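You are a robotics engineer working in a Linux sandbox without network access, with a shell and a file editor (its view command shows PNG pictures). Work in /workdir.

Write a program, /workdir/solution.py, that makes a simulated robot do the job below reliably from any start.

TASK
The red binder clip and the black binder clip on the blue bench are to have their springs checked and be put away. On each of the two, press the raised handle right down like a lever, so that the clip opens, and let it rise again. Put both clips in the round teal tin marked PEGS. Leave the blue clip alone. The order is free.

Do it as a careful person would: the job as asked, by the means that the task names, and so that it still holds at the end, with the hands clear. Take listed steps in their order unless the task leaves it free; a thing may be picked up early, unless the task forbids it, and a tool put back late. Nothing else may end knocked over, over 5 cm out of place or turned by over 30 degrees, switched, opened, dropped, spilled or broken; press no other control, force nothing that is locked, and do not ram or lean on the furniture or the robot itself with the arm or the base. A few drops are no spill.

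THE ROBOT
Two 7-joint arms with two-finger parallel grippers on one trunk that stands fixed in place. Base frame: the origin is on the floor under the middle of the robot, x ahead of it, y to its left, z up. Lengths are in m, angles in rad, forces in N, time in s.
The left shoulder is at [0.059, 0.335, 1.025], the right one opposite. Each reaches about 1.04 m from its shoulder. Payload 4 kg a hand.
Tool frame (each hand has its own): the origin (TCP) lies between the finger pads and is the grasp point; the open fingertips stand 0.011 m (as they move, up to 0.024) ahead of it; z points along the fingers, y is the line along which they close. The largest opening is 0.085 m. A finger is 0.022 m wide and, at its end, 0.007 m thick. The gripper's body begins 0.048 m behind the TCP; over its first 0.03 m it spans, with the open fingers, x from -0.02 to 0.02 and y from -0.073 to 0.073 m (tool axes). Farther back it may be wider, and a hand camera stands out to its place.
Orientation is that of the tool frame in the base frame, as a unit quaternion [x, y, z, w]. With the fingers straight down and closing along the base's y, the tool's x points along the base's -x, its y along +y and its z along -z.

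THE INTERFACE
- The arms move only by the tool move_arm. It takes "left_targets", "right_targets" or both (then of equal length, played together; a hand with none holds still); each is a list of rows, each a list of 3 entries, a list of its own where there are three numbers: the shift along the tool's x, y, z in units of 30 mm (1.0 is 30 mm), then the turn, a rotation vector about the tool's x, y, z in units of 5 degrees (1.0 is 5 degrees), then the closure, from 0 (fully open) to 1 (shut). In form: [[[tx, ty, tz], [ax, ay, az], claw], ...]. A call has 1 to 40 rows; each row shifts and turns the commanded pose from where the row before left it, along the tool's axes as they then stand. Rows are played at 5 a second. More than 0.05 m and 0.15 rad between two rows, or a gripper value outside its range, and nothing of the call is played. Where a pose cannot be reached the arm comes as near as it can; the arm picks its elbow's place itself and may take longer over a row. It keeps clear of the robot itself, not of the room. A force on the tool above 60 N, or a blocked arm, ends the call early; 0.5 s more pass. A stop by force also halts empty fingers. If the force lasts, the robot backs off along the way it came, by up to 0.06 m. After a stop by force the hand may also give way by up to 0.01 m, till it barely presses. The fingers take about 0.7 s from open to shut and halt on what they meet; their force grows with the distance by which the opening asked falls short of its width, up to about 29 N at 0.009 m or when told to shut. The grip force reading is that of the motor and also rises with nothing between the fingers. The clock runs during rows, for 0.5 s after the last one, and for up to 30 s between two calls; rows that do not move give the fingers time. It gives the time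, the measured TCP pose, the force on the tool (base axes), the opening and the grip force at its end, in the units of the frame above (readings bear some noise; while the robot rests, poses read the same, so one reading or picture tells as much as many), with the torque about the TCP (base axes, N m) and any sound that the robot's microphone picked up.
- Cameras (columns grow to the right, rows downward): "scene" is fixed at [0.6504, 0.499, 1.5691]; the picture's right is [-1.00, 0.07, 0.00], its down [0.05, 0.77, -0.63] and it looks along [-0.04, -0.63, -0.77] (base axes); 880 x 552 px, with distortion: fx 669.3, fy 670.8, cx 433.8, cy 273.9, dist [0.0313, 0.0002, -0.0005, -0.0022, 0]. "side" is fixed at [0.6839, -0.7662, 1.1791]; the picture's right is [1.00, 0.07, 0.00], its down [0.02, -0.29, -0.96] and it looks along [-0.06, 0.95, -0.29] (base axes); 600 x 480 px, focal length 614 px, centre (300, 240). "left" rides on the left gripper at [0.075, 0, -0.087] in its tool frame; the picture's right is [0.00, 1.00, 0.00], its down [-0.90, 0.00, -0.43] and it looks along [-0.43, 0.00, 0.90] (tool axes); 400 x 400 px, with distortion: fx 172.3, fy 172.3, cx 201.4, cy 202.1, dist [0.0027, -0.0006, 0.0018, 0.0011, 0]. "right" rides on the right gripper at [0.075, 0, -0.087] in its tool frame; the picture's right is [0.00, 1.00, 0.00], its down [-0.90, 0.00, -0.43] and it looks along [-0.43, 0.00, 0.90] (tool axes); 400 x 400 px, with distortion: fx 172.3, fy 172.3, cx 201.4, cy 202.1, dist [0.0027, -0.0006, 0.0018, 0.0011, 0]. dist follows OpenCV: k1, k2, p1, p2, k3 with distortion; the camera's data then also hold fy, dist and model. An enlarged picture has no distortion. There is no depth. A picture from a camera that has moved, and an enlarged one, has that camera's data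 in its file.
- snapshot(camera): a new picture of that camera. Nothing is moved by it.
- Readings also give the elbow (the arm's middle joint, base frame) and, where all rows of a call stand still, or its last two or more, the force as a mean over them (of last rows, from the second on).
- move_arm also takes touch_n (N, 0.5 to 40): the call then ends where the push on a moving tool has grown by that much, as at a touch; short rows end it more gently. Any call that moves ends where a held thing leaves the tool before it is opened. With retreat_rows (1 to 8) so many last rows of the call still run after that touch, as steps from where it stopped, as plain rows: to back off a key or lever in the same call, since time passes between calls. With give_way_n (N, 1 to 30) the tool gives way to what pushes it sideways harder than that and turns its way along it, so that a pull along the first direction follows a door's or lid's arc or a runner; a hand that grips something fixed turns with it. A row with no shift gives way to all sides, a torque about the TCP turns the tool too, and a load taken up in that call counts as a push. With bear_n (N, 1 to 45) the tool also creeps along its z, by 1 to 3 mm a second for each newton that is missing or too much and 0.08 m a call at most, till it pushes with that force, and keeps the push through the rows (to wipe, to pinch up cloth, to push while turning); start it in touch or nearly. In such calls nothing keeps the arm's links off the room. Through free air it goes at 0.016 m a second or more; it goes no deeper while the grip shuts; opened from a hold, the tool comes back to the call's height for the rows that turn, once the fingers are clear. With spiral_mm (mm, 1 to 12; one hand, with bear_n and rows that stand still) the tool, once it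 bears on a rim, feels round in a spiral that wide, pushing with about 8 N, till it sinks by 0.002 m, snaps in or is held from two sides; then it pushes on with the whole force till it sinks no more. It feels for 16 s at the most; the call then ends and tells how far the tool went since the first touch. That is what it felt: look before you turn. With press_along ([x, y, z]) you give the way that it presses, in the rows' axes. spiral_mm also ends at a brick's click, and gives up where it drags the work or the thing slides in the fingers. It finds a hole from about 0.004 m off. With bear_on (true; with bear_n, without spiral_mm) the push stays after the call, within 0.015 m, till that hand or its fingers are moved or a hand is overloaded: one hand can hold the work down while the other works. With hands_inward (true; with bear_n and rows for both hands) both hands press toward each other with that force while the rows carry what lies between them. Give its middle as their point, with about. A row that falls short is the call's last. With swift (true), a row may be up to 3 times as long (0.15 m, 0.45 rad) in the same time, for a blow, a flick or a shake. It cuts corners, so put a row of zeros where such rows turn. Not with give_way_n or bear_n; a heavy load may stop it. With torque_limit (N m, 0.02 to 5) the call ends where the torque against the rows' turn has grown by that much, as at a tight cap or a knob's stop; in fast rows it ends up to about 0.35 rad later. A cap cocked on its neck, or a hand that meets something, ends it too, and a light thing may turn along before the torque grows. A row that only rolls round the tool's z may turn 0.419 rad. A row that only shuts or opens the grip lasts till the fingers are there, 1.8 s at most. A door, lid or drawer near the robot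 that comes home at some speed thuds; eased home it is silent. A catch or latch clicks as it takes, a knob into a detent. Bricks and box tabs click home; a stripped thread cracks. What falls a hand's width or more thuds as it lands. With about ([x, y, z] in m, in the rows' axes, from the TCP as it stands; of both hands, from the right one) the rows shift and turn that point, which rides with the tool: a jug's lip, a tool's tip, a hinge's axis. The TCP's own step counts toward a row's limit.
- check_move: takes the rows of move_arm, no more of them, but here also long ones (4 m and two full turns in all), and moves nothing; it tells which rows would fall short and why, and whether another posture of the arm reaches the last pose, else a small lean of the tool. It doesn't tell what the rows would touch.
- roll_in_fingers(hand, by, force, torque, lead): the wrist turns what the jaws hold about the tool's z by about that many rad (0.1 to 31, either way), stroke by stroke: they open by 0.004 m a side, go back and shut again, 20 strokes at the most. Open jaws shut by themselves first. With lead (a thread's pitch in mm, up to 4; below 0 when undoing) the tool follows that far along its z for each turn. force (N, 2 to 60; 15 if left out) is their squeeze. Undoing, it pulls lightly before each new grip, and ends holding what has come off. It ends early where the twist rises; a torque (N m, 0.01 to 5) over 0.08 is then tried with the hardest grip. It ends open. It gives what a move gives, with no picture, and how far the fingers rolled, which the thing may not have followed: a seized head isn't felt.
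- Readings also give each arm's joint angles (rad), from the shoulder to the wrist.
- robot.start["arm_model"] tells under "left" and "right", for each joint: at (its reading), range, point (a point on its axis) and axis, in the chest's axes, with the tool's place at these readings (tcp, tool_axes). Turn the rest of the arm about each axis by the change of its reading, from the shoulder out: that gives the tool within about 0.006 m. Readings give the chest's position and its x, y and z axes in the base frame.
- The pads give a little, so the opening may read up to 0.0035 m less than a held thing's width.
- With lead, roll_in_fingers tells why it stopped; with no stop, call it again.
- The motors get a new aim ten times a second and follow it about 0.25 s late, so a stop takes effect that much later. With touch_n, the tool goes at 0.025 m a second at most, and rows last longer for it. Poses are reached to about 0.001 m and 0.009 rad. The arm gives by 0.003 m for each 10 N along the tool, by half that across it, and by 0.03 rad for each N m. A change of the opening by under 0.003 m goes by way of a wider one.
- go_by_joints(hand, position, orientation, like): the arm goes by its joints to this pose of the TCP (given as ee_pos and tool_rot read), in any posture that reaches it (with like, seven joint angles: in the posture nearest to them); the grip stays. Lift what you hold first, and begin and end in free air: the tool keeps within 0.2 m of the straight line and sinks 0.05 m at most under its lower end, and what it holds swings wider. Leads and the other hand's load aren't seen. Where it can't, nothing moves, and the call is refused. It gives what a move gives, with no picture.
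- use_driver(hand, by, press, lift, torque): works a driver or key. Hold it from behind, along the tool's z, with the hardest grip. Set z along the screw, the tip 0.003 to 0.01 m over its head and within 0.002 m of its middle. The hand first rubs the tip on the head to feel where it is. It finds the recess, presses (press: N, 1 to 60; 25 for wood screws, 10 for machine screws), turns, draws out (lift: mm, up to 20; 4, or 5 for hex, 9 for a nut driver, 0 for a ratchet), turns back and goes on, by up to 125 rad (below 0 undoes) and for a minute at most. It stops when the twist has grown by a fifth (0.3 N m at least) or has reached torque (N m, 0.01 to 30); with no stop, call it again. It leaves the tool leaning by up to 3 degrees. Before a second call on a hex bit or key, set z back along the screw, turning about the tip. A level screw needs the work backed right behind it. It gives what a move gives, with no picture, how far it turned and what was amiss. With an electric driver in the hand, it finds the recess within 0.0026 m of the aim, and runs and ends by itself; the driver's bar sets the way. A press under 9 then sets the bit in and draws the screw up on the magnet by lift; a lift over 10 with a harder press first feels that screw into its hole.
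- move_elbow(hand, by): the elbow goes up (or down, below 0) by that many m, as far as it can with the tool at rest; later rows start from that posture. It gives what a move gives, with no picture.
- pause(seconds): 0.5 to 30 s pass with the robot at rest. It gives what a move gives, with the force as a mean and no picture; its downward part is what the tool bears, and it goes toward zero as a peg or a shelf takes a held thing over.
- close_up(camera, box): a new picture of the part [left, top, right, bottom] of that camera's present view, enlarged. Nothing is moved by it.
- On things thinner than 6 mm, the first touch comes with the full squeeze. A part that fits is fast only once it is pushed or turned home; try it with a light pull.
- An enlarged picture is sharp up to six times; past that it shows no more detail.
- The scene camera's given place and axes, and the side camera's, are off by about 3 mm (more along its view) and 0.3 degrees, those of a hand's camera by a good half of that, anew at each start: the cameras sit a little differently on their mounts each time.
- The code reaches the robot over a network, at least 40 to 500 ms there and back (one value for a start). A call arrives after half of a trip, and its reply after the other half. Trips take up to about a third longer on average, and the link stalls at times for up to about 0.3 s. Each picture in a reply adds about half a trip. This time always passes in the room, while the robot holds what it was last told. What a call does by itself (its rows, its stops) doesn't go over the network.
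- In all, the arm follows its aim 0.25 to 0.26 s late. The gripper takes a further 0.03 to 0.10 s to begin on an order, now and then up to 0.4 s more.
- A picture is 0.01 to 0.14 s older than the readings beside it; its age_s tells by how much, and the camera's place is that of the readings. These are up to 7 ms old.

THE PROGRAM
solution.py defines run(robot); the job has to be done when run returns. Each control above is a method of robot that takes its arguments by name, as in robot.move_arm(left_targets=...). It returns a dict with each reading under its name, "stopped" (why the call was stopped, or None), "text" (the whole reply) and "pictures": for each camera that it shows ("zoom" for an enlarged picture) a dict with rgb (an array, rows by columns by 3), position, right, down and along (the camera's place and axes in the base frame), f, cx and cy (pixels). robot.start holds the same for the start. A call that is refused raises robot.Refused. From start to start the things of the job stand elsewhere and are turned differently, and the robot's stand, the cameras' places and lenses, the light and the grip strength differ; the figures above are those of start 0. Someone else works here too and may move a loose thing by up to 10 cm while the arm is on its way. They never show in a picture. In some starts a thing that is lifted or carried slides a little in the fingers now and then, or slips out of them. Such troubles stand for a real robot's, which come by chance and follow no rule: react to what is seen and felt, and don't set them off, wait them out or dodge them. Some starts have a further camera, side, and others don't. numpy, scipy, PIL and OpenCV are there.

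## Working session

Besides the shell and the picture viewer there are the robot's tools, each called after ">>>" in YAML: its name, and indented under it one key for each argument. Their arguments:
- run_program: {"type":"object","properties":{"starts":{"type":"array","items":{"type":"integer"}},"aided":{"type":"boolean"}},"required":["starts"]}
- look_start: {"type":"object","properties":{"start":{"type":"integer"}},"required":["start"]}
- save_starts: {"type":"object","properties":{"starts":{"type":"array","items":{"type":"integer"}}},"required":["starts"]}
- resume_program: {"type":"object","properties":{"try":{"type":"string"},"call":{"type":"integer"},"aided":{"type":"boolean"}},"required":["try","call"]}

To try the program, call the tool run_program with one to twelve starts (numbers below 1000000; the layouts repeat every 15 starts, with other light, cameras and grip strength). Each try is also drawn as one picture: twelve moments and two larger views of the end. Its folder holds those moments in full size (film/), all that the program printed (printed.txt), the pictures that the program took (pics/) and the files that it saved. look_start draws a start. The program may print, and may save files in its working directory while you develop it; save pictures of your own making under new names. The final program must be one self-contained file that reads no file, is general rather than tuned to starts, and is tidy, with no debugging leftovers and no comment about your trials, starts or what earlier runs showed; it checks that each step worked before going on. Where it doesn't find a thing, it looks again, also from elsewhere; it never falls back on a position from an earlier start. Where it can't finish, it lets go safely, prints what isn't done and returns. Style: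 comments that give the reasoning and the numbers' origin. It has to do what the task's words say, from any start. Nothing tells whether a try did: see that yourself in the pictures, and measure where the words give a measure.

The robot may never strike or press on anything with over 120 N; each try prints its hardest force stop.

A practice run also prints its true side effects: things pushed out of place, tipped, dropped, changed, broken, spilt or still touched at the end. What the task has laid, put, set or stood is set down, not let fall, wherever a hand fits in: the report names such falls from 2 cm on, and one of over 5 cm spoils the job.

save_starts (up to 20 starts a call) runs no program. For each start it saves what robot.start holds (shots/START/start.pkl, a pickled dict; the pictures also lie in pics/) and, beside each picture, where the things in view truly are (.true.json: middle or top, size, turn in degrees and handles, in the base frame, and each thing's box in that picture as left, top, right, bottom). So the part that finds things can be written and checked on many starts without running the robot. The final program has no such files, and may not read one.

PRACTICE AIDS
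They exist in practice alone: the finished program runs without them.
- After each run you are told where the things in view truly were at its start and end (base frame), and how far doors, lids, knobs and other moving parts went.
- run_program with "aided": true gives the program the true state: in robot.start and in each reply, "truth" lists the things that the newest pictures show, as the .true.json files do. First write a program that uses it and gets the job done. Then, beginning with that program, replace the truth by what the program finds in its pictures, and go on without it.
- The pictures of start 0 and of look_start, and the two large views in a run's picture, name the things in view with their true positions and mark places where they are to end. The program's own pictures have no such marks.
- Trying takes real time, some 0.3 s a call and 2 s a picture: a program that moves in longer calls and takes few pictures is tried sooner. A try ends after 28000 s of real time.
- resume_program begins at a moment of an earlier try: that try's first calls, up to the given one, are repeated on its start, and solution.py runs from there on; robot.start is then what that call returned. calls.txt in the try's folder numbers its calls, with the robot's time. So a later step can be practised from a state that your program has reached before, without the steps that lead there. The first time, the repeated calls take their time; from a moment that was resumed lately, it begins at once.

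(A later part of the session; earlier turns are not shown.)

View /workdir/pics/m1.png

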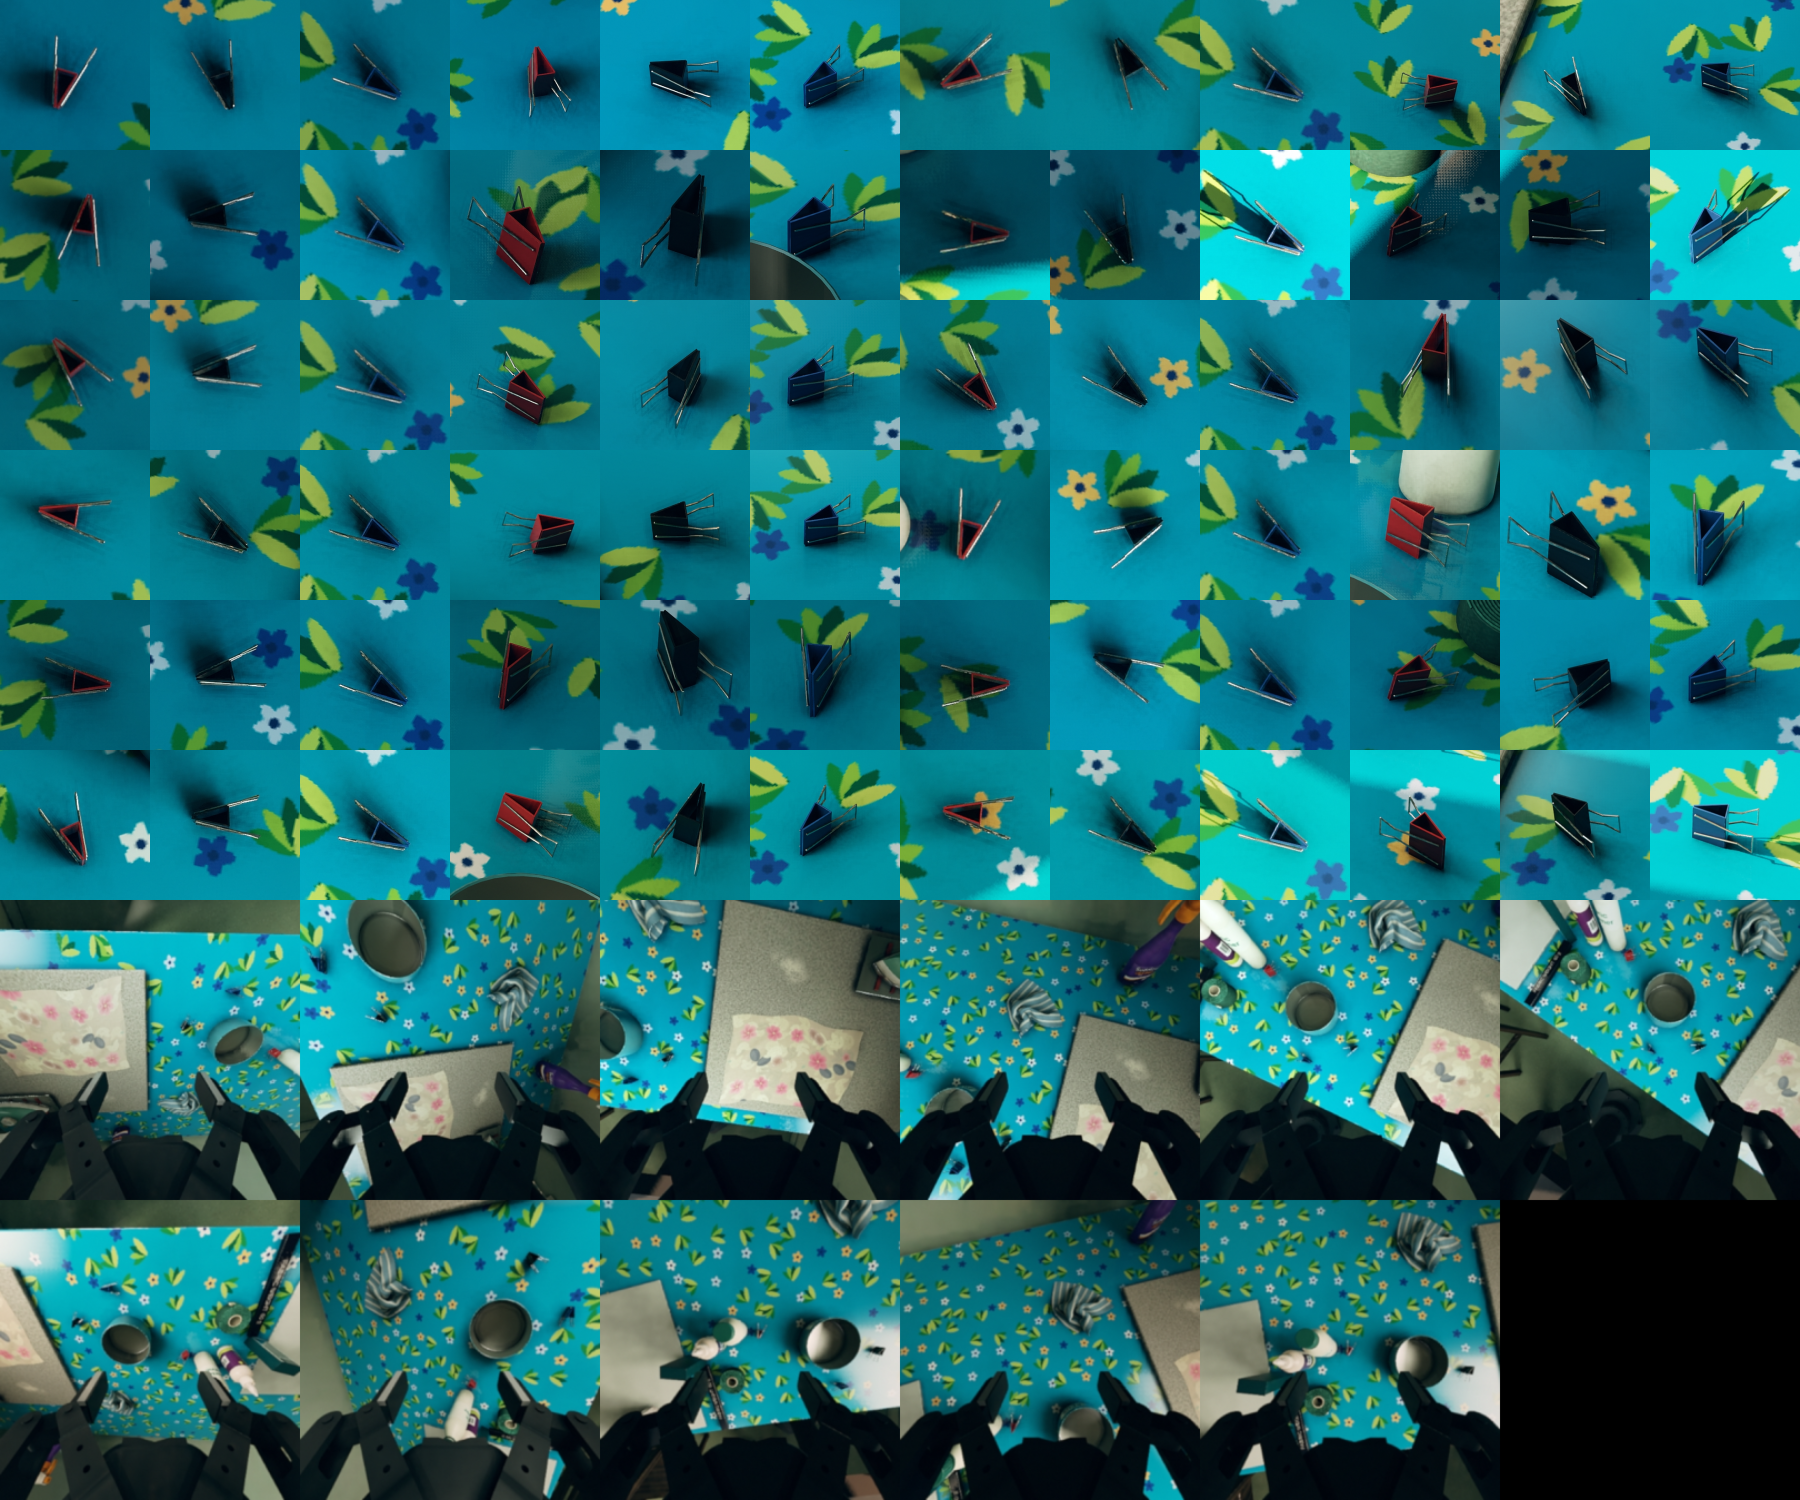

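```bash
cd /workdir; ls; ls runs; cat src/a_geom.py; cat solution.py; cat base.py
```

```text
base.py
collect.py
exp1.py
exp2.py
exp3.py
exp4.py
exp5.py
exp6.py
exp7.py
meas.py
mont.py
pics
runs
shots
show.py
solution.py
src
start0
002_start0
003_start0
004_start0
005_start0
005_start1
005_start4
005_start8
006_start1
007_start1
008_start0
009_start15
009_start16
009_start17
009_start18
009_start19
009_start20
009_start21
009_start22
009_start24
009_start26
009_start27
009_start28
import itertools

import cv2
import numpy as np
from scipy import ndimage, optimize
from scipy.spatial.transform import Rotation

DEG = np.pi / 180
UP = np.array([0.0, 0.0, 1.0])


# --------------------------------------------------------------------- poses
# A pose is a 4 x 4 matrix. Lengths are in m unless a table says mm.

def turn(vector):
    return Rotation.from_rotvec(vector).as_matrix()


def turn_vector(matrix):
    return Rotation.from_matrix(matrix).as_rotvec()


def pose(rotation, position):
    T = np.eye(4)
    T[:3, :3], T[:3, 3] = rotation, position
    return T


def shifted(T, by):
    return pose(T[:3, :3], T[:3, 3] + by)


def apply(T, points):
    return points @ T[:3, :3].T + T[:3, 3]


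def apart(A, B):
    """Distance and angle between two poses."""
    return np.linalg.norm(A[:3, 3] - B[:3, 3]), np.linalg.norm(turn_vector(A[:3, :3].T @ B[:3, :3]))


def wrap(angle):
    return (angle + np.pi) % (2 * np.pi) - np.pi


def heading(angle):
    return np.array([np.cos(angle), np.sin(angle)])


def tool_rotation(twist, lean):
    """Fingers down with the camera toward `twist`, then leant so that they point
    toward the level vector `lean` by its length in rad."""
    return turn([lean[1], -lean[0], 0]) @ turn(twist * UP) @ np.diag([1.0, -1.0, -1.0])


def twist_and_lean(R):
    level = np.hypot(R[0, 2], R[1, 2])
    lean = R[:2, 2] * np.arctan2(level, -R[2, 2]) / max(level, 1e-9)
    upright = turn([lean[1], -lean[0], 0]).T @ R
    return np.arctan2(upright[1, 0], upright[0, 0]), lean
import numpy as np, cv2, pickle
from scipy.spatial.transform import Rotation as Rot

def project(pic, P):
    d = np.atleast_2d(P) - np.asarray(pic['position'])
    z = d @ np.asarray(pic['along']); x = d @ np.asarray(pic['right']) / z; y = d @ np.asarray(pic['down']) / z
    if pic.get('dist') is not None:
        k1,k2,p1,p2,k3 = pic['dist']; r2 = x*x+y*y; s = 1+k1*r2+k2*r2*r2+k3*r2**3
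        x,y = x*s+2*p1*x*y+p2*(r2+2*x*x), y*s+p1*(r2+2*y*y)+2*p2*x*y
    return np.stack([pic['cx']+pic['f']*x, pic['cy']+pic.get('fy',pic['f'])*y],-1)

def down(yaw):
    return Rot.from_euler('z',yaw)*Rot.from_quat([0,1,0,0])

class Arm:
    def __init__(s, robot, side, r):
        s.robot=robot; s.side=side; s.r=r
        s.p=np.array(r[side+'_ee_pos']); s.R=Rot.from_quat(r[side+'_tool_rot']); s.claw=0.0
    def rows(s,p,R,claw,step=0.04,astep=0.13):
        p=np.array(p,float)
        rv=(s.R.inv()*R).as_rotvec()
        n=max(1,int(np.ceil(max(np.linalg.norm(p-s.p)/step,np.linalg.norm(rv)/astep))))
        out=[];Rc=s.R
        for i in range(n):
            out.append([list(Rc.inv().apply((p-s.p)/n)/0.03),list(np.degrees(rv/n)/5),claw])
            Rc=Rc*Rot.from_rotvec(rv/n)
        return out
    def go(s,p=None,R=None,claw=None,step=0.04,hold=0,**kw):
        p=s.p if p is None else p; R=s.R if R is None else R; claw=s.claw if claw is None else claw
        rows=s.rows(p,R,claw,step)+[[[0,0,0],[0,0,0],claw]]*hold
        for i in range(0,len(rows),40):
            r=s.robot.move_arm(**{s.side+'_targets':rows[i:i+40]},**kw)
        s.p=np.array(p,float); s.R=R; s.claw=claw; s.r=r
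        log('go',s.side,np.round(p,4),'->',r[s.side+'_ee_pos'],r[s.side+'_tool_rot'],'w',r[s.side+'_gripper_width'],'gf',r[s.side+'_grasp_force'],'F',r[s.side+'_wrist_force'],r['stopped'],'t',r['time'],list(r['pictures']))
        return r

def clip_truth(r,colour):
    T=r.get('truth') or []
    hs=[t for t in T if t['name']==colour+' binder clip handle']
    if not hs: return None,None
    h=hs[0]
    cs=[t for t in T if t['name']=='binder clip' and np.linalg.norm(np.subtract(t['centre'],h['centre']))<0.025]
    return (cs[0] if cs else None),h
def zoom(robot,r,cam,P,half):
    u,v=project(r['pictures'][cam],P)[0]
    return robot.close_up(camera=cam,box=[int(u-half),int(v-half),int(u+half),int(v+half)])
def log(*a):
    with open('log.txt','a') as f: print(*a,file=f)
import itertools

import cv2
import numpy as np
from scipy import ndimage, optimize
from scipy.spatial.transform import Rotation

DEG = np.pi / 180
UP = np.array([0.0, 0.0, 1.0])


# --------------------------------------------------------------------- poses
# A pose is a 4 x 4 matrix. Lengths are in m unless a table says mm.

def turn(vector):
    return Rotation.from_rotvec(vector).as_matrix()


def turn_vector(matrix):
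    return Rotation.from_matrix(matrix).as_rotvec()


def pose(rotation, position):
    T = np.eye(4)
    T[:3, :3], T[:3, 3] = rotation, position
    return T


def shifted(T, by):
    return pose(T[:3, :3], T[:3, 3] + by)


def apply(T, points):
    return points @ T[:3, :3].T + T[:3, 3]


def apart(A, B):
    """Distance and angle between two poses."""
    return np.linalg.norm(A[:3, 3] - B[:3, 3]), np.linalg.norm(turn_vector(A[:3, :3].T @ B[:3, :3]))


def wrap(angle):
    return (angle + np.pi) % (2 * np.pi) - np.pi


def heading(angle):
    return np.array([np.cos(angle), np.sin(angle)])


def tool_rotation(twist, lean):
    """Fingers down with the camera toward `twist`, then leant so that they point
    toward the level vector `lean` by its length in rad."""
    return turn([lean[1], -lean[0], 0]) @ turn(twist * UP) @ np.diag([1.0, -1.0, -1.0])


def twist_and_lean(R):
    level = np.hypot(R[0, 2], R[1, 2])
    lean = R[:2, 2] * np.arctan2(level, -R[2, 2]) / max(level, 1e-9)
    upright = turn([lean[1], -lean[0], 0]).T @ R
    return np.arctan2(upright[1, 0], upright[0, 0]), lean

SH={'left':np.array([0.059,0.335,1.025]),'right':np.array([0.059,-0.335,1.025])}
def cur(r,side): return pose(Rotation.from_quat(r[side+'_tool_rot']).as_matrix(),r[side+'_ee_pos'])
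def unwrapped(side,T):
    tw,lean=twist_and_lean(T[:3,:3]); d=T[:2,3]-SH[side][:2]
    c=np.arctan2(d[1],d[0])+(15*DEG if side=='right' else -15*DEG)
    return c+wrap(tw-c),lean
def goto(robot,r,side,B):
    A=cur(r,side); (t0,l0),(t1,l1)=unwrapped(side,A),unwrapped(side,B)
    n=int(max(1,np.ceil(np.linalg.norm(A[:3,3]-B[:3,3])/0.04),np.ceil((abs(t1-t0)+np.linalg.norm(l1-l0))/0.13)))
    P=[pose(tool_rotation(t0+(t1-t0)*s,l0+(l1-l0)*s),A[:3,3]+(B[:3,3]-A[:3,3])*s) for s in np.linspace(0,1,n+1)]
    rows=[[(a[:3,:3].T@(b[:3,3]-a[:3,3])/0.03).tolist(),(turn_vector(a[:3,:3].T@b[:3,:3])/(5*DEG)).tolist(),0.0] for a,b in zip(P,P[1:])]+[[[0,0,0],[0,0,0],0.0]]
    for i in range(0,len(rows),40): r=robot.move_arm(**{side+'_targets':rows[i:i+40]})
    log(side,np.round(B[:3,3],3),np.round(apart(cur(r,side),B),4),r[side+'_joint angles'],r['stopped'])
    return r
def run(robot):
    r=r0=robot.start
    D={'start':r0['pictures'],'survey':[],'zoom':[],'truth':[r0['truth']]}
    truth={}
    def note(s):
        for col in ('red','black','blue'):
            c,h=clip_truth(s,col)
            if c: truth[col]=(c,h)
        D['truth'].append(s.get('truth'))
    note(r0)
    for side,s,cols in (('right',-1,['black','blue']),('left',1,['red'])):
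        home=cur(r,side)
        for x,y,tw,tilt in ((0.64,0.15,180,10),(0.76,0.10,90,20),(0.74,0.26,10,15),(0.86,0.12,15,35)):
            p=np.array([x,s*y,1.0]); d=p[:2]-SH[side][:2]; d/=np.linalg.norm(d)
            r=goto(robot,r,side,pose(tool_rotation(-s*tw*DEG,d*tilt*DEG),p))
            q=robot.snapshot(camera=side); note(q)
            D['survey'].append((side,cur(r,side),q['pictures'][side]))
        for col in cols:
            if col not in truth: continue
            P=np.array(truth[col][0]['centre']); d=P[:2]-SH[side][:2]; L=np.linalg.norm(d); d/=L
            p=np.r_[SH[side][:2]+d*min(L-0.05,0.80),0.99]
            r=goto(robot,r,side,pose(tool_rotation(np.arctan2(d[1],d[0]),d*28*DEG),p))
            q=robot.snapshot(camera=side); note(q)
            D['survey'].append((side,cur(r,side),q['pictures'][side]))
            P=np.array(truth[col][0]['centre'])
            z=zoom(robot,q,side,P,36)['pictures']['zoom']
            D['zoom'].append((col,side,cur(r,side),z,truth[col]))
        r=goto(robot,r,side,home)
    for col in truth:
        P=np.array(truth[col][0]['centre'])
        try: z=zoom(robot,r0,'scene',P,46)['pictures']['zoom']
        except robot.Refused as e: log(e); continue
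        D['zoom'].append((col,'scene',None,z,truth[col]))
    D['clips']=truth
    pickle.dump(D,open('data.pkl','wb'))
import numpy as np, cv2, pickle
from scipy.spatial.transform import Rotation as Rot

def project(pic, P):
    d = np.atleast_2d(P) - np.asarray(pic['position'])
    z = d @ np.asarray(pic['along']); x = d @ np.asarray(pic['right']) / z; y = d @ np.asarray(pic['down']) / z
    if pic.get('dist') is not None:
        k1,k2,p1,p2,k3 = pic['dist']; r2 = x*x+y*y; s = 1+k1*r2+k2*r2*r2+k3*r2**3
        x,y = x*s+2*p1*x*y+p2*(r2+2*x*x), y*s+p1*(r2+2*y*y)+2*p2*x*y
    return np.stack([pic['cx']+pic['f']*x, pic['cy']+pic.get('fy',pic['f'])*y],-1)

def down(yaw):
    return Rot.from_euler('z',yaw)*Rot.from_quat([0,1,0,0])

class Arm:
    def __init__(s, robot, side, r):
        s.robot=robot; s.side=side; s.r=r
        s.p=np.array(r[side+'_ee_pos']); s.R=Rot.from_quat(r[side+'_tool_rot']); s.claw=0.0
    def rows(s,p,R,claw,step=0.04,astep=0.13):
        p=np.array(p,float)
        rv=(s.R.inv()*R).as_rotvec()
        n=max(1,int(np.ceil(max(np.linalg.norm(p-s.p)/step,np.linalg.norm(rv)/astep))))
        out=[];Rc=s.R
        for i in range(n):
            out.append([list(Rc.inv().apply((p-s.p)/n)/0.03),list(np.degrees(rv/n)/5),claw])
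            Rc=Rc*Rot.from_rotvec(rv/n)
        return out
    def go(s,p=None,R=None,claw=None,step=0.04,hold=0,**kw):
        p=s.p if p is None else p; R=s.R if R is None else R; claw=s.claw if claw is None else claw
        rows=s.rows(p,R,claw,step)+[[[0,0,0],[0,0,0],claw]]*hold
        for i in range(0,len(rows),40):
            r=s.robot.move_arm(**{s.side+'_targets':rows[i:i+40]},**kw)
        s.p=np.array(p,float); s.R=R; s.claw=claw; s.r=r
        log('go',s.side,np.round(p,4),'->',r[s.side+'_ee_pos'],r[s.side+'_tool_rot'],'w',r[s.side+'_gripper_width'],'gf',r[s.side+'_grasp_force'],'F',r[s.side+'_wrist_force'],r['stopped'],'t',r['time'],list(r['pictures']))
        return r

def clip_truth(r,colour):
    T=r.get('truth') or []
    hs=[t for t in T if t['name']==colour+' binder clip handle']
    if not hs: return None,None
    h=hs[0]
    cs=[t for t in T if t['name']=='binder clip' and np.linalg.norm(np.subtract(t['centre'],h['centre']))<0.025]
    return (cs[0] if cs else None),h
def zoom(robot,r,cam,P,half):
    u,v=project(r['pictures'][cam],P)[0]
    return robot.close_up(camera=cam,box=[int(u-half),int(v-half),int(u+half),int(v+half)])
def log(*a):
    with open('log.txt','a') as f: print(*a,file=f)
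```

```bash
cd /workdir; cat exp7.py; cat mont.py; cat runs/009_start15/log.txt; cat shots/0/pics/000_scene.true.json | head -80
```

```text
def run(robot):
    r0=r=robot.start
    a=Arm(robot,'right',r)
    P=np.array([0.62,-0.1,0.98])
    def shot(name,ax):
        r=a.r
        z=zoom(robot,r0,'side',P+[0,0,0.10],125)['pictures']['zoom']
        R=Rot.from_quat(r['right_tool_rot']); p=np.array(r['right_ee_pos'])
        s,t=np.meshgrid(np.arange(-0.13,0.13,0.0005),np.arange(-0.26,0.04,0.0005))
        L=np.zeros(s.shape+(3,)); L[...,ax]=s; L[...,2]=t
        uv=project(z,R.apply(L.reshape(-1,3))+p).reshape(s.shape+(2,)).astype(np.float32)
        im=cv2.remap(z['rgb'][:,:,::-1],uv[...,0],uv[...,1],cv2.INTER_LINEAR)
        im=(255*(im/255.)**0.6).astype(np.uint8)
        for k in range(-120,130,20):
            cv2.line(im,(260+2*k,0),(260+2*k,599),(0,255,255) if k==0 else (0,0,255),1); cv2.putText(im,str(k),(250+2*k,595),0,0.35,(255,255,255))
        for k in range(-260,40,20):
            cv2.line(im,(0,520+2*k),(519,520+2*k),(0,255,255) if k==0 else (0,0,255),1); cv2.putText(im,str(k),(0,518+2*k),0,0.35,(255,255,255))
        cv2.imwrite(name+'.png',im)
    a.go(P,down(0.09),1,hold=3); shot('g0',0)
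    a.go(P,down(0.09-np.pi/2),1,hold=3); shot('g1',1)
    a.go(claw=0.5,hold=4); shot('g2',1)
    for p,R in (([0.95,-0.05,0.80],down(0)),([0.62,-0.1,0.98],down(1.5))):
        r=robot.check_move(right_targets=a.rows(p,R,0.5,step=0.1,astep=0.3)); print({k:v for k,v in r.items()})
import sys,cv2,numpy as np
def mont(files,out,cols=3,w=560,h=None):
    ims=[]
    for f in files:
        im=cv2.imread(f) if isinstance(f,str) else f
        H=h or w
        s=min(w/im.shape[1],H/im.shape[0]); im=cv2.resize(im,None,fx=s,fy=s,interpolation=cv2.INTER_CUBIC if s>1 else cv2.INTER_AREA)
        c=np.zeros((H,w,3),np.uint8); c[:im.shape[0],:im.shape[1]]=im[:H,:w]
        if isinstance(f,str): cv2.putText(c,'/'.join(f.split('/')[-3::2]),(3,14),0,0.45,(0,255,255),1)
        ims.append(c)
    while len(ims)%cols: ims.append(ims[0]*0)
    cv2.imwrite(out,np.vstack([np.hstack(ims[i:i+cols]) for i in range(0,len(ims),cols)]))
if __name__=='__main__':
    mont(sys.argv[4:],sys.argv[1],int(sys.argv[2]),int(sys.argv[3]))
right [ 0.64 -0.15  1.  ] [0.0011 0.0031] [0.035, 0.684, -0.538, 1.126, 0.37, 1.246, 2.615] None
right [ 0.76 -0.1   1.  ] [0.0015 0.0045] [0.251, 0.86, -0.187, 0.757, 0.164, 1.183, 1.185] None
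right [ 0.74 -0.26  1.  ] [0.0017 0.003 ] [0.131, 0.757, 0.075, 0.908, -0.063, 1.213, 0.103] None
right [ 0.86 -0.12  1.  ] [0.002  0.0046] [0.271, 0.923, 0.056, 0.728, -0.066, 0.885, 0.037] None
right [ 0.611 -0.116  0.99 ] [0.0025 0.004 ] [0.365, 0.408, 0.007, 1.651, -0.017, 0.588, 0.031] None
right [ 0.561 -0.027  0.99 ] [0.002  0.0025] [0.531, 0.401, -0.01, 1.66, 0.002, 0.59, 0.007] None
right [ 0.44  -0.133  1.097] [0.003  0.0028] [0.068, 0.33, -0.602, 1.356, 0.185, 1.513, 2.485] None
left [0.64 0.15 1.  ] [0.0021 0.0042] [0.003, 0.696, -0.599, 1.134, 0.414, 1.246, 2.588] None
left [0.76 0.1  1.  ] [0.001  0.0046] [0.237, 0.869, -0.241, 0.74, 0.216, 1.201, 1.164] None
left [0.74 0.26 1.  ] [0.0006 0.0046] [0.105, 0.757, 0.017, 0.915, -0.019, 1.206, 0.084] None
left [0.86 0.12 1.  ] [0.003  0.0074] [0.262, 0.929, 0.01, 0.709, -0.01, 0.899, 0.007] None
left [0.687 0.176 0.99 ] [0.0029 0.0065] [0.229, 0.529, -0.009, 1.461, -0.002, 0.656, 0.017] None
left [0.496 0.222 1.04 ] [0.0024 0.0075] [-0.257, 0.438, -0.757, 1.44, 0.302, 1.377, 2.637] None
{"time_s": 0.0, "things": [{"name": "red binder clip handle", "centre": [0.739, 0.174, 0.772], "moves": "turns", "axis": [0.0, 0.0, -1.0], "pivot": [0.74, 0.172, 0.772], "now": -0.0, "shut_open": [0.0, 32.0], "box": [330, 478, 362, 491]}, {"name": "black binder clip handle", "centre": [0.651, -0.09, 0.772], "moves": "turns", "axis": [0.0, 0.0, -1.0], "pivot": [0.652, -0.09, 0.772], "now": -0.0, "shut_open": [0.0, 32.0], "box": [402, 292, 417, 318]}, {"name": "binder clip", "centre": [0.734, 0.165, 0.772], "size": [0.041, 0.019, 0.025], "yaw": 149.0, "tilt": 0, "foot_top_z": [0.76, 0.785], "box": [340, 463, 363, 490]}, {"name": "peg tin", "centre": [0.841, -0.037, 0.786], "size": [0.12, 0.12, 0.052], "yaw": 158.0, "tilt": 0, "foot_top_z":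 [0.76, 0.812], "box": [226, 293, 320, 384]}, {"name": "binder clip", "centre": [0.657, -0.098, 0.772], "size": [0.041, 0.019, 0.025], "yaw": -141.0, "tilt": 0, "foot_top_z": [0.76, 0.785], "box": [393, 292, 415, 311]}, {"name": "blue binder clip handle", "centre": [0.594, -0.001, 0.772], "moves": "turns", "axis": [0.0, 0.0, -1.0], "pivot": [0.595, 0.0, 0.772], "now": -0.0, "shut_open": [0.0, 32.0], "box": [447, 339, 458, 368]}, {"name": "black fabric weight", "centre": [0.612, 0.34, 0.766], "size": [0.022, 0.2, 0.012], "yaw": -85.0, "tilt": 0, "foot_top_z": [0.76, 0.772]}, {"name": "ribbon roll", "centre": [0.662, 0.278, 0.774], "size": [0.063, 0.066, 0.029], "yaw": -90.0, "tilt": 0, "foot_top_z": [0.76, 0.789], "box": [386, 535, 442, 553]}, {"name": "binder clip", "centre": [0.604, 0.0, 0.772], "size": [0.041, 0.019, 0.025], "yaw": -90.0, "tilt": 0, "foot_top_z": [0.76, 0.785], "box": [441, 339, 452, 370]}, {"name": "lid", "centre": [0.79, 0.242, 0.923], "size": [0.028, 0.028, 0.016], "yaw": -115.0, "tilt": 0, "foot_top_z": [0.915, 0.931], "box": [260, 478, 292, 512]}, {"name": "nozzle cap", "centre": [0.765, 0.3, 0.898], "size": [0.013, 0.013, 0.024], "yaw": -112.0, "tilt": 0, "foot_top_z": [0.886, 0.91]}, {"name": "glue nozzle", "centre": [0.765, 0.3, 0.886], "size": [0.024, 0.025, 0.037], "yaw": -112.0, "tilt": 0, "foot_top_z": [0.867, 0.904]}, {"name": "pin tin lid", "centre": [0.726, 0.369, 0.867], "handles": [[0.717, 0.371, 0.861]], "moves": "turns", "axis": [0.26, 0.97, 0.0], "pivot": [0.742, 0.365, 0.869], "now": -0.0, "shut_open": [0.0, 120.0]}, {"name": "lining roll", "centre": [0.585, 0.537, 0.895], "size": [0.06, 0.06, 0.26], "yaw": 50.0, "tilt": 0, "foot_top_z": [0.765, 1.025]}, {"name": "stiffener bottle", "centre": [0.79, 0.242, 0.844], "size": [0.048, 0.048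, 0.168], "yaw": -115.0, "tilt": 0, "foot_top_z": [0.76, 0.928], "box": [259, 487, 322, 554]}, {"name": "pin tin", "centre": [0.73, 0.368, 0.814], "size": [0.052, 0.024, 0.108], "yaw": -105.0, "tilt": 0, "foot_top_z": [0.76, 0.868]}]}
```

View /workdir/start0/pics/000_scene.png

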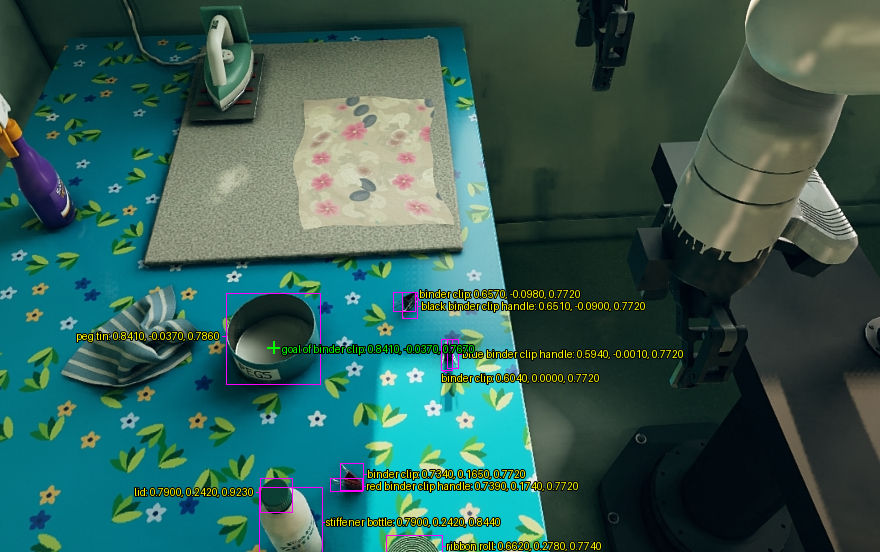

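```bash
cd /workdir; cat exp5.py; echo ------; cat exp6.py; grep -l "3.06" runs/009_*/log.txt; for f in $(grep -l "3.06" runs/009_*/log.txt); do cat $f; done; ls runs/006_start1 runs/006_start1/pics
```

```text
def run(robot):
    r0=r=robot.start
    c,h=clip_truth(r,'black')
    yaw=np.radians(c['yaw']); Rc=Rot.from_euler('z',yaw)
    C=np.array(c['centre']); C[2]=0.76
    O=C+Rc.apply([0.0,-0.003,0])   # middle of back, bottom
    a=Arm(robot,'right',r)
    def look(P,side=True):
        s=robot.snapshot(camera='right')
        z=zoom(robot,s,'right',P,45)
        if side: zoom(robot,r0,'side',P+[0,0,0.02],50)
        c,h=clip_truth(s,'black'); log('   ',c and (c['centre'],c['yaw'],c['tilt']),h and (h['pivot'],h['axis'],h['now']))
        return c,h
    def wrap(y): return (y+np.pi)%(2*np.pi)-np.pi
    def pick(y):
        y=wrap(y)
        return y if -np.pi<=y<=0.0 else y-np.pi
    y0=pick(yaw); R=down(y0)
    g=O+Rc.apply([-0.016,0,0.009+0.023])
    a.go([g[0],g[1],0.86],R,1-0.042/0.085)
    a.go(g,hold=2,step=0.015)
    a.go(claw=1-0.020/0.085,hold=3)
    a.go(a.p+[0,0,0.015],step=0.01)
    # clip to tool
    Rct=R.inv()*Rc; pct=R.inv().apply(O-g)
    roll=np.radians(40)
    W=np.array([0.68,-0.12,0.76])
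    Rn=Rot.from_euler('z',np.pi/2)*Rot.from_euler('x',-roll)
    Rt=Rn*Rct.inv()
    On=W+[0,0,0.006*np.sin(roll)+0.007]
    pt=On-Rt.apply(pct)
    Rmid=Rot.from_euler('z',np.pi/2)*Rct.inv()
    ym=(Rmid*down(0).inv()).as_rotvec()[2]; 
    if ym>0: ym-=2*np.pi
    a.go(R=down((y0+ym)/2)); a.go(R=Rmid)
    a.go(pt+[0,0,0.015],Rt)
    a.go(pt,step=0.005,hold=2)
    look(W)
    a.go(claw=1-0.034/0.085,hold=3)
    look(W)
    a.go(a.p+[0,-0.03,0.004],step=0.006)
    look(W)
    a.go(a.p+[0,0,0.05])
    c,h=look(W)
    if c['tilt']<80: return
    yaw=np.radians(c['yaw']); Rc=Rot.from_euler('z',yaw)
    tip=np.array(h['pivot'])+Rc.apply([-0.016,0,0]); tip[2]=0.76
    R=Rot.from_rotvec(Rc.apply([0,np.radians(-4),0]))*down(pick(yaw+np.pi/2))
    def at(hh): return tip+[0,0,hh]-R.apply([0,0,0.024])
    a.go(at(0.06),R,1.0)
    a.go(at(0.03),step=0.008,hold=2)
    look(tip)
    for hh in (0.024,0.020,0.016,0.013,0.010,0.008,0.006,0.004):
        r=a.go(at(hh),step=0.002,hold=3)
        look(tip,side=hh in(0.020,0.004))
        if r['right_wrist_force'][2]>42: break
    a.go(at(0.03),step=0.003,hold=2)
    look(tip)
    a.go(at(0.06))
------
def run(robot):
    r=robot.start
    a=Arm(robot,'right',r); a.claw=1
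    def look():
        s=robot.snapshot(camera='right')
        c,h=clip_truth(s,'black'); log('   ',c and (c['centre'],c['yaw'],c['tilt']),h and (h['pivot'],h['axis'],h['now']))
    for n in (12,20,26,32,40):
        r=robot.move_arm(right_targets=[[[0,0,0],[0,0,0],1]]*10,bear_n=n,bear_on=True)
        log(n,r['right_ee_pos'],r['right_tool_rot'],r['right_wrist_force'],r['stopped'],r['time']); look()
    log(r['text'])
    r=robot.move_arm(right_targets=[[[0,0,-0.1],[0,0,0],1]]*15)
    log(r['right_ee_pos'],r['right_wrist_force'],r['stopped'],r['time']); look()
    r=robot.move_arm(right_targets=[[[0,0,0.05],[0,0,0],1]]*40,touch_n=34)
    log(r['text']); look()
    r=robot.pause(seconds=1)
    log(r['right_ee_pos'],r['right_wrist_force'],r['stopped'],r['time']); look()
    r=robot.move_arm(right_targets=[[[0,0,-0.1],[0,0,0],1]]*15)
    log(r['right_ee_pos'],r['right_wrist_force'],r['stopped'],r['time']); look()
runs/009_start26/log.txt
right [ 0.64 -0.15  1.  ] [0.0022 0.0029] [0.106, 0.66, -0.379, 1.133, 0.26, 1.216, 2.681] None
right [ 0.76 -0.1   1.  ] [0.0014 0.009 ] [0.3, 0.859, -0.047, 0.74, 0.037, 1.203, 1.237] None
right [ 0.74 -0.26  1.  ] [0.001  0.0053] [0.197, 0.761, 0.239, 0.92, -0.195, 1.211, 0.175] None
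right [ 0.86 -0.12  1.  ] [0.0025 0.0029] [0.323, 0.923, 0.204, 0.728, -0.22, 0.894, 0.098] None
right [ 0.677 -0.108  0.99 ] [0.0016 0.0094] [0.464, 0.55, 0.202, 1.426, -0.19, 0.686, 0.148] None
right [0.612 0.022 0.99 ] [0.0009 0.0064] [0.642, 0.548, 0.134, 1.417, -0.136, 0.7, 0.113] None
right [ 0.445 -0.114  1.125] [0.0026 0.0057] [0.239, 0.333, -0.405, 1.223, 0.131, 1.607, 2.527] None
left [0.64 0.15 1.  ] [0.0025 0.0011] [2.871, -0.995, 1.686, 1.164, 1.094, 1.552, 2.248] None
left [0.76 0.1  1.  ] [0.0075 0.0501] [3.06, -1.152, 1.585, 0.813, 1.395, 1.532, 0.866] None
left [0.74 0.26 1.  ] [0.0006 0.005 ] [2.794, -1.087, 1.662, 0.927, 1.253, 1.56, -0.419] None
left [0.86 0.12 1.  ] [0.0019 0.0065] [3.032, -1.182, 1.712, 0.773, 1.447, 1.189, -0.431] None
left [0.671 0.255 0.99 ] [0.002  0.0056] [2.498, -0.981, 1.581, 1.587, 1.354, 1.223, -0.878] None
left [0.474 0.267 1.06 ] [0.0015 0.0049] [2.445, -0.874, 1.33, 1.529, 0.864, 1.782, 2.143] None
runs/006_start1:
calls.txt
film
film.png
log.txt
pics
printed.txt
solution.py

runs/006_start1/pics:
000_left.json
000_left.png
000_right.json
000_right.png
000_scene.json
000_scene.png
000_side.json
000_side.png
011_right.json
011_right.png
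012_zoom.json
012_zoom.png
013_zoom.json
013_zoom.png
016_right.json
016_right.png
017_zoom.json
017_zoom.png
018_zoom.json
018_zoom.png
020_right.json
020_right.png
021_zoom.json
021_zoom.png
023_zoom.json
023_zoom.png
025_right.json
025_right.png
026_zoom.json
026_zoom.png
027_zoom.json
027_zoom.png
031_right.json
031_right.png
032_zoom.json
032_zoom.png
033_zoom.json
033_zoom.png
035_right.json
035_right.png
037_zoom.json
037_zoom.png
039_right.json
039_right.png
040_zoom.json
040_zoom.png
041_zoom.json
041_zoom.png
044_right.json
044_right.png
045_zoom.json
045_zoom.png
047_right.json
047_right.png
048_zoom.json
048_zoom.png
050_right.json
050_right.png
052_zoom.json
052_zoom.png
054_right.json
054_right.png
055_zoom.json
055_zoom.png
057_right.json
057_right.png
058_zoom.json
058_zoom.png
061_right.json
061_right.png
062_zoom.json
062_zoom.png
063_zoom.json
063_zoom.png
066_right.json
066_right.png
067_zoom.json
067_zoom.png
068_zoom.json
068_zoom.png
```

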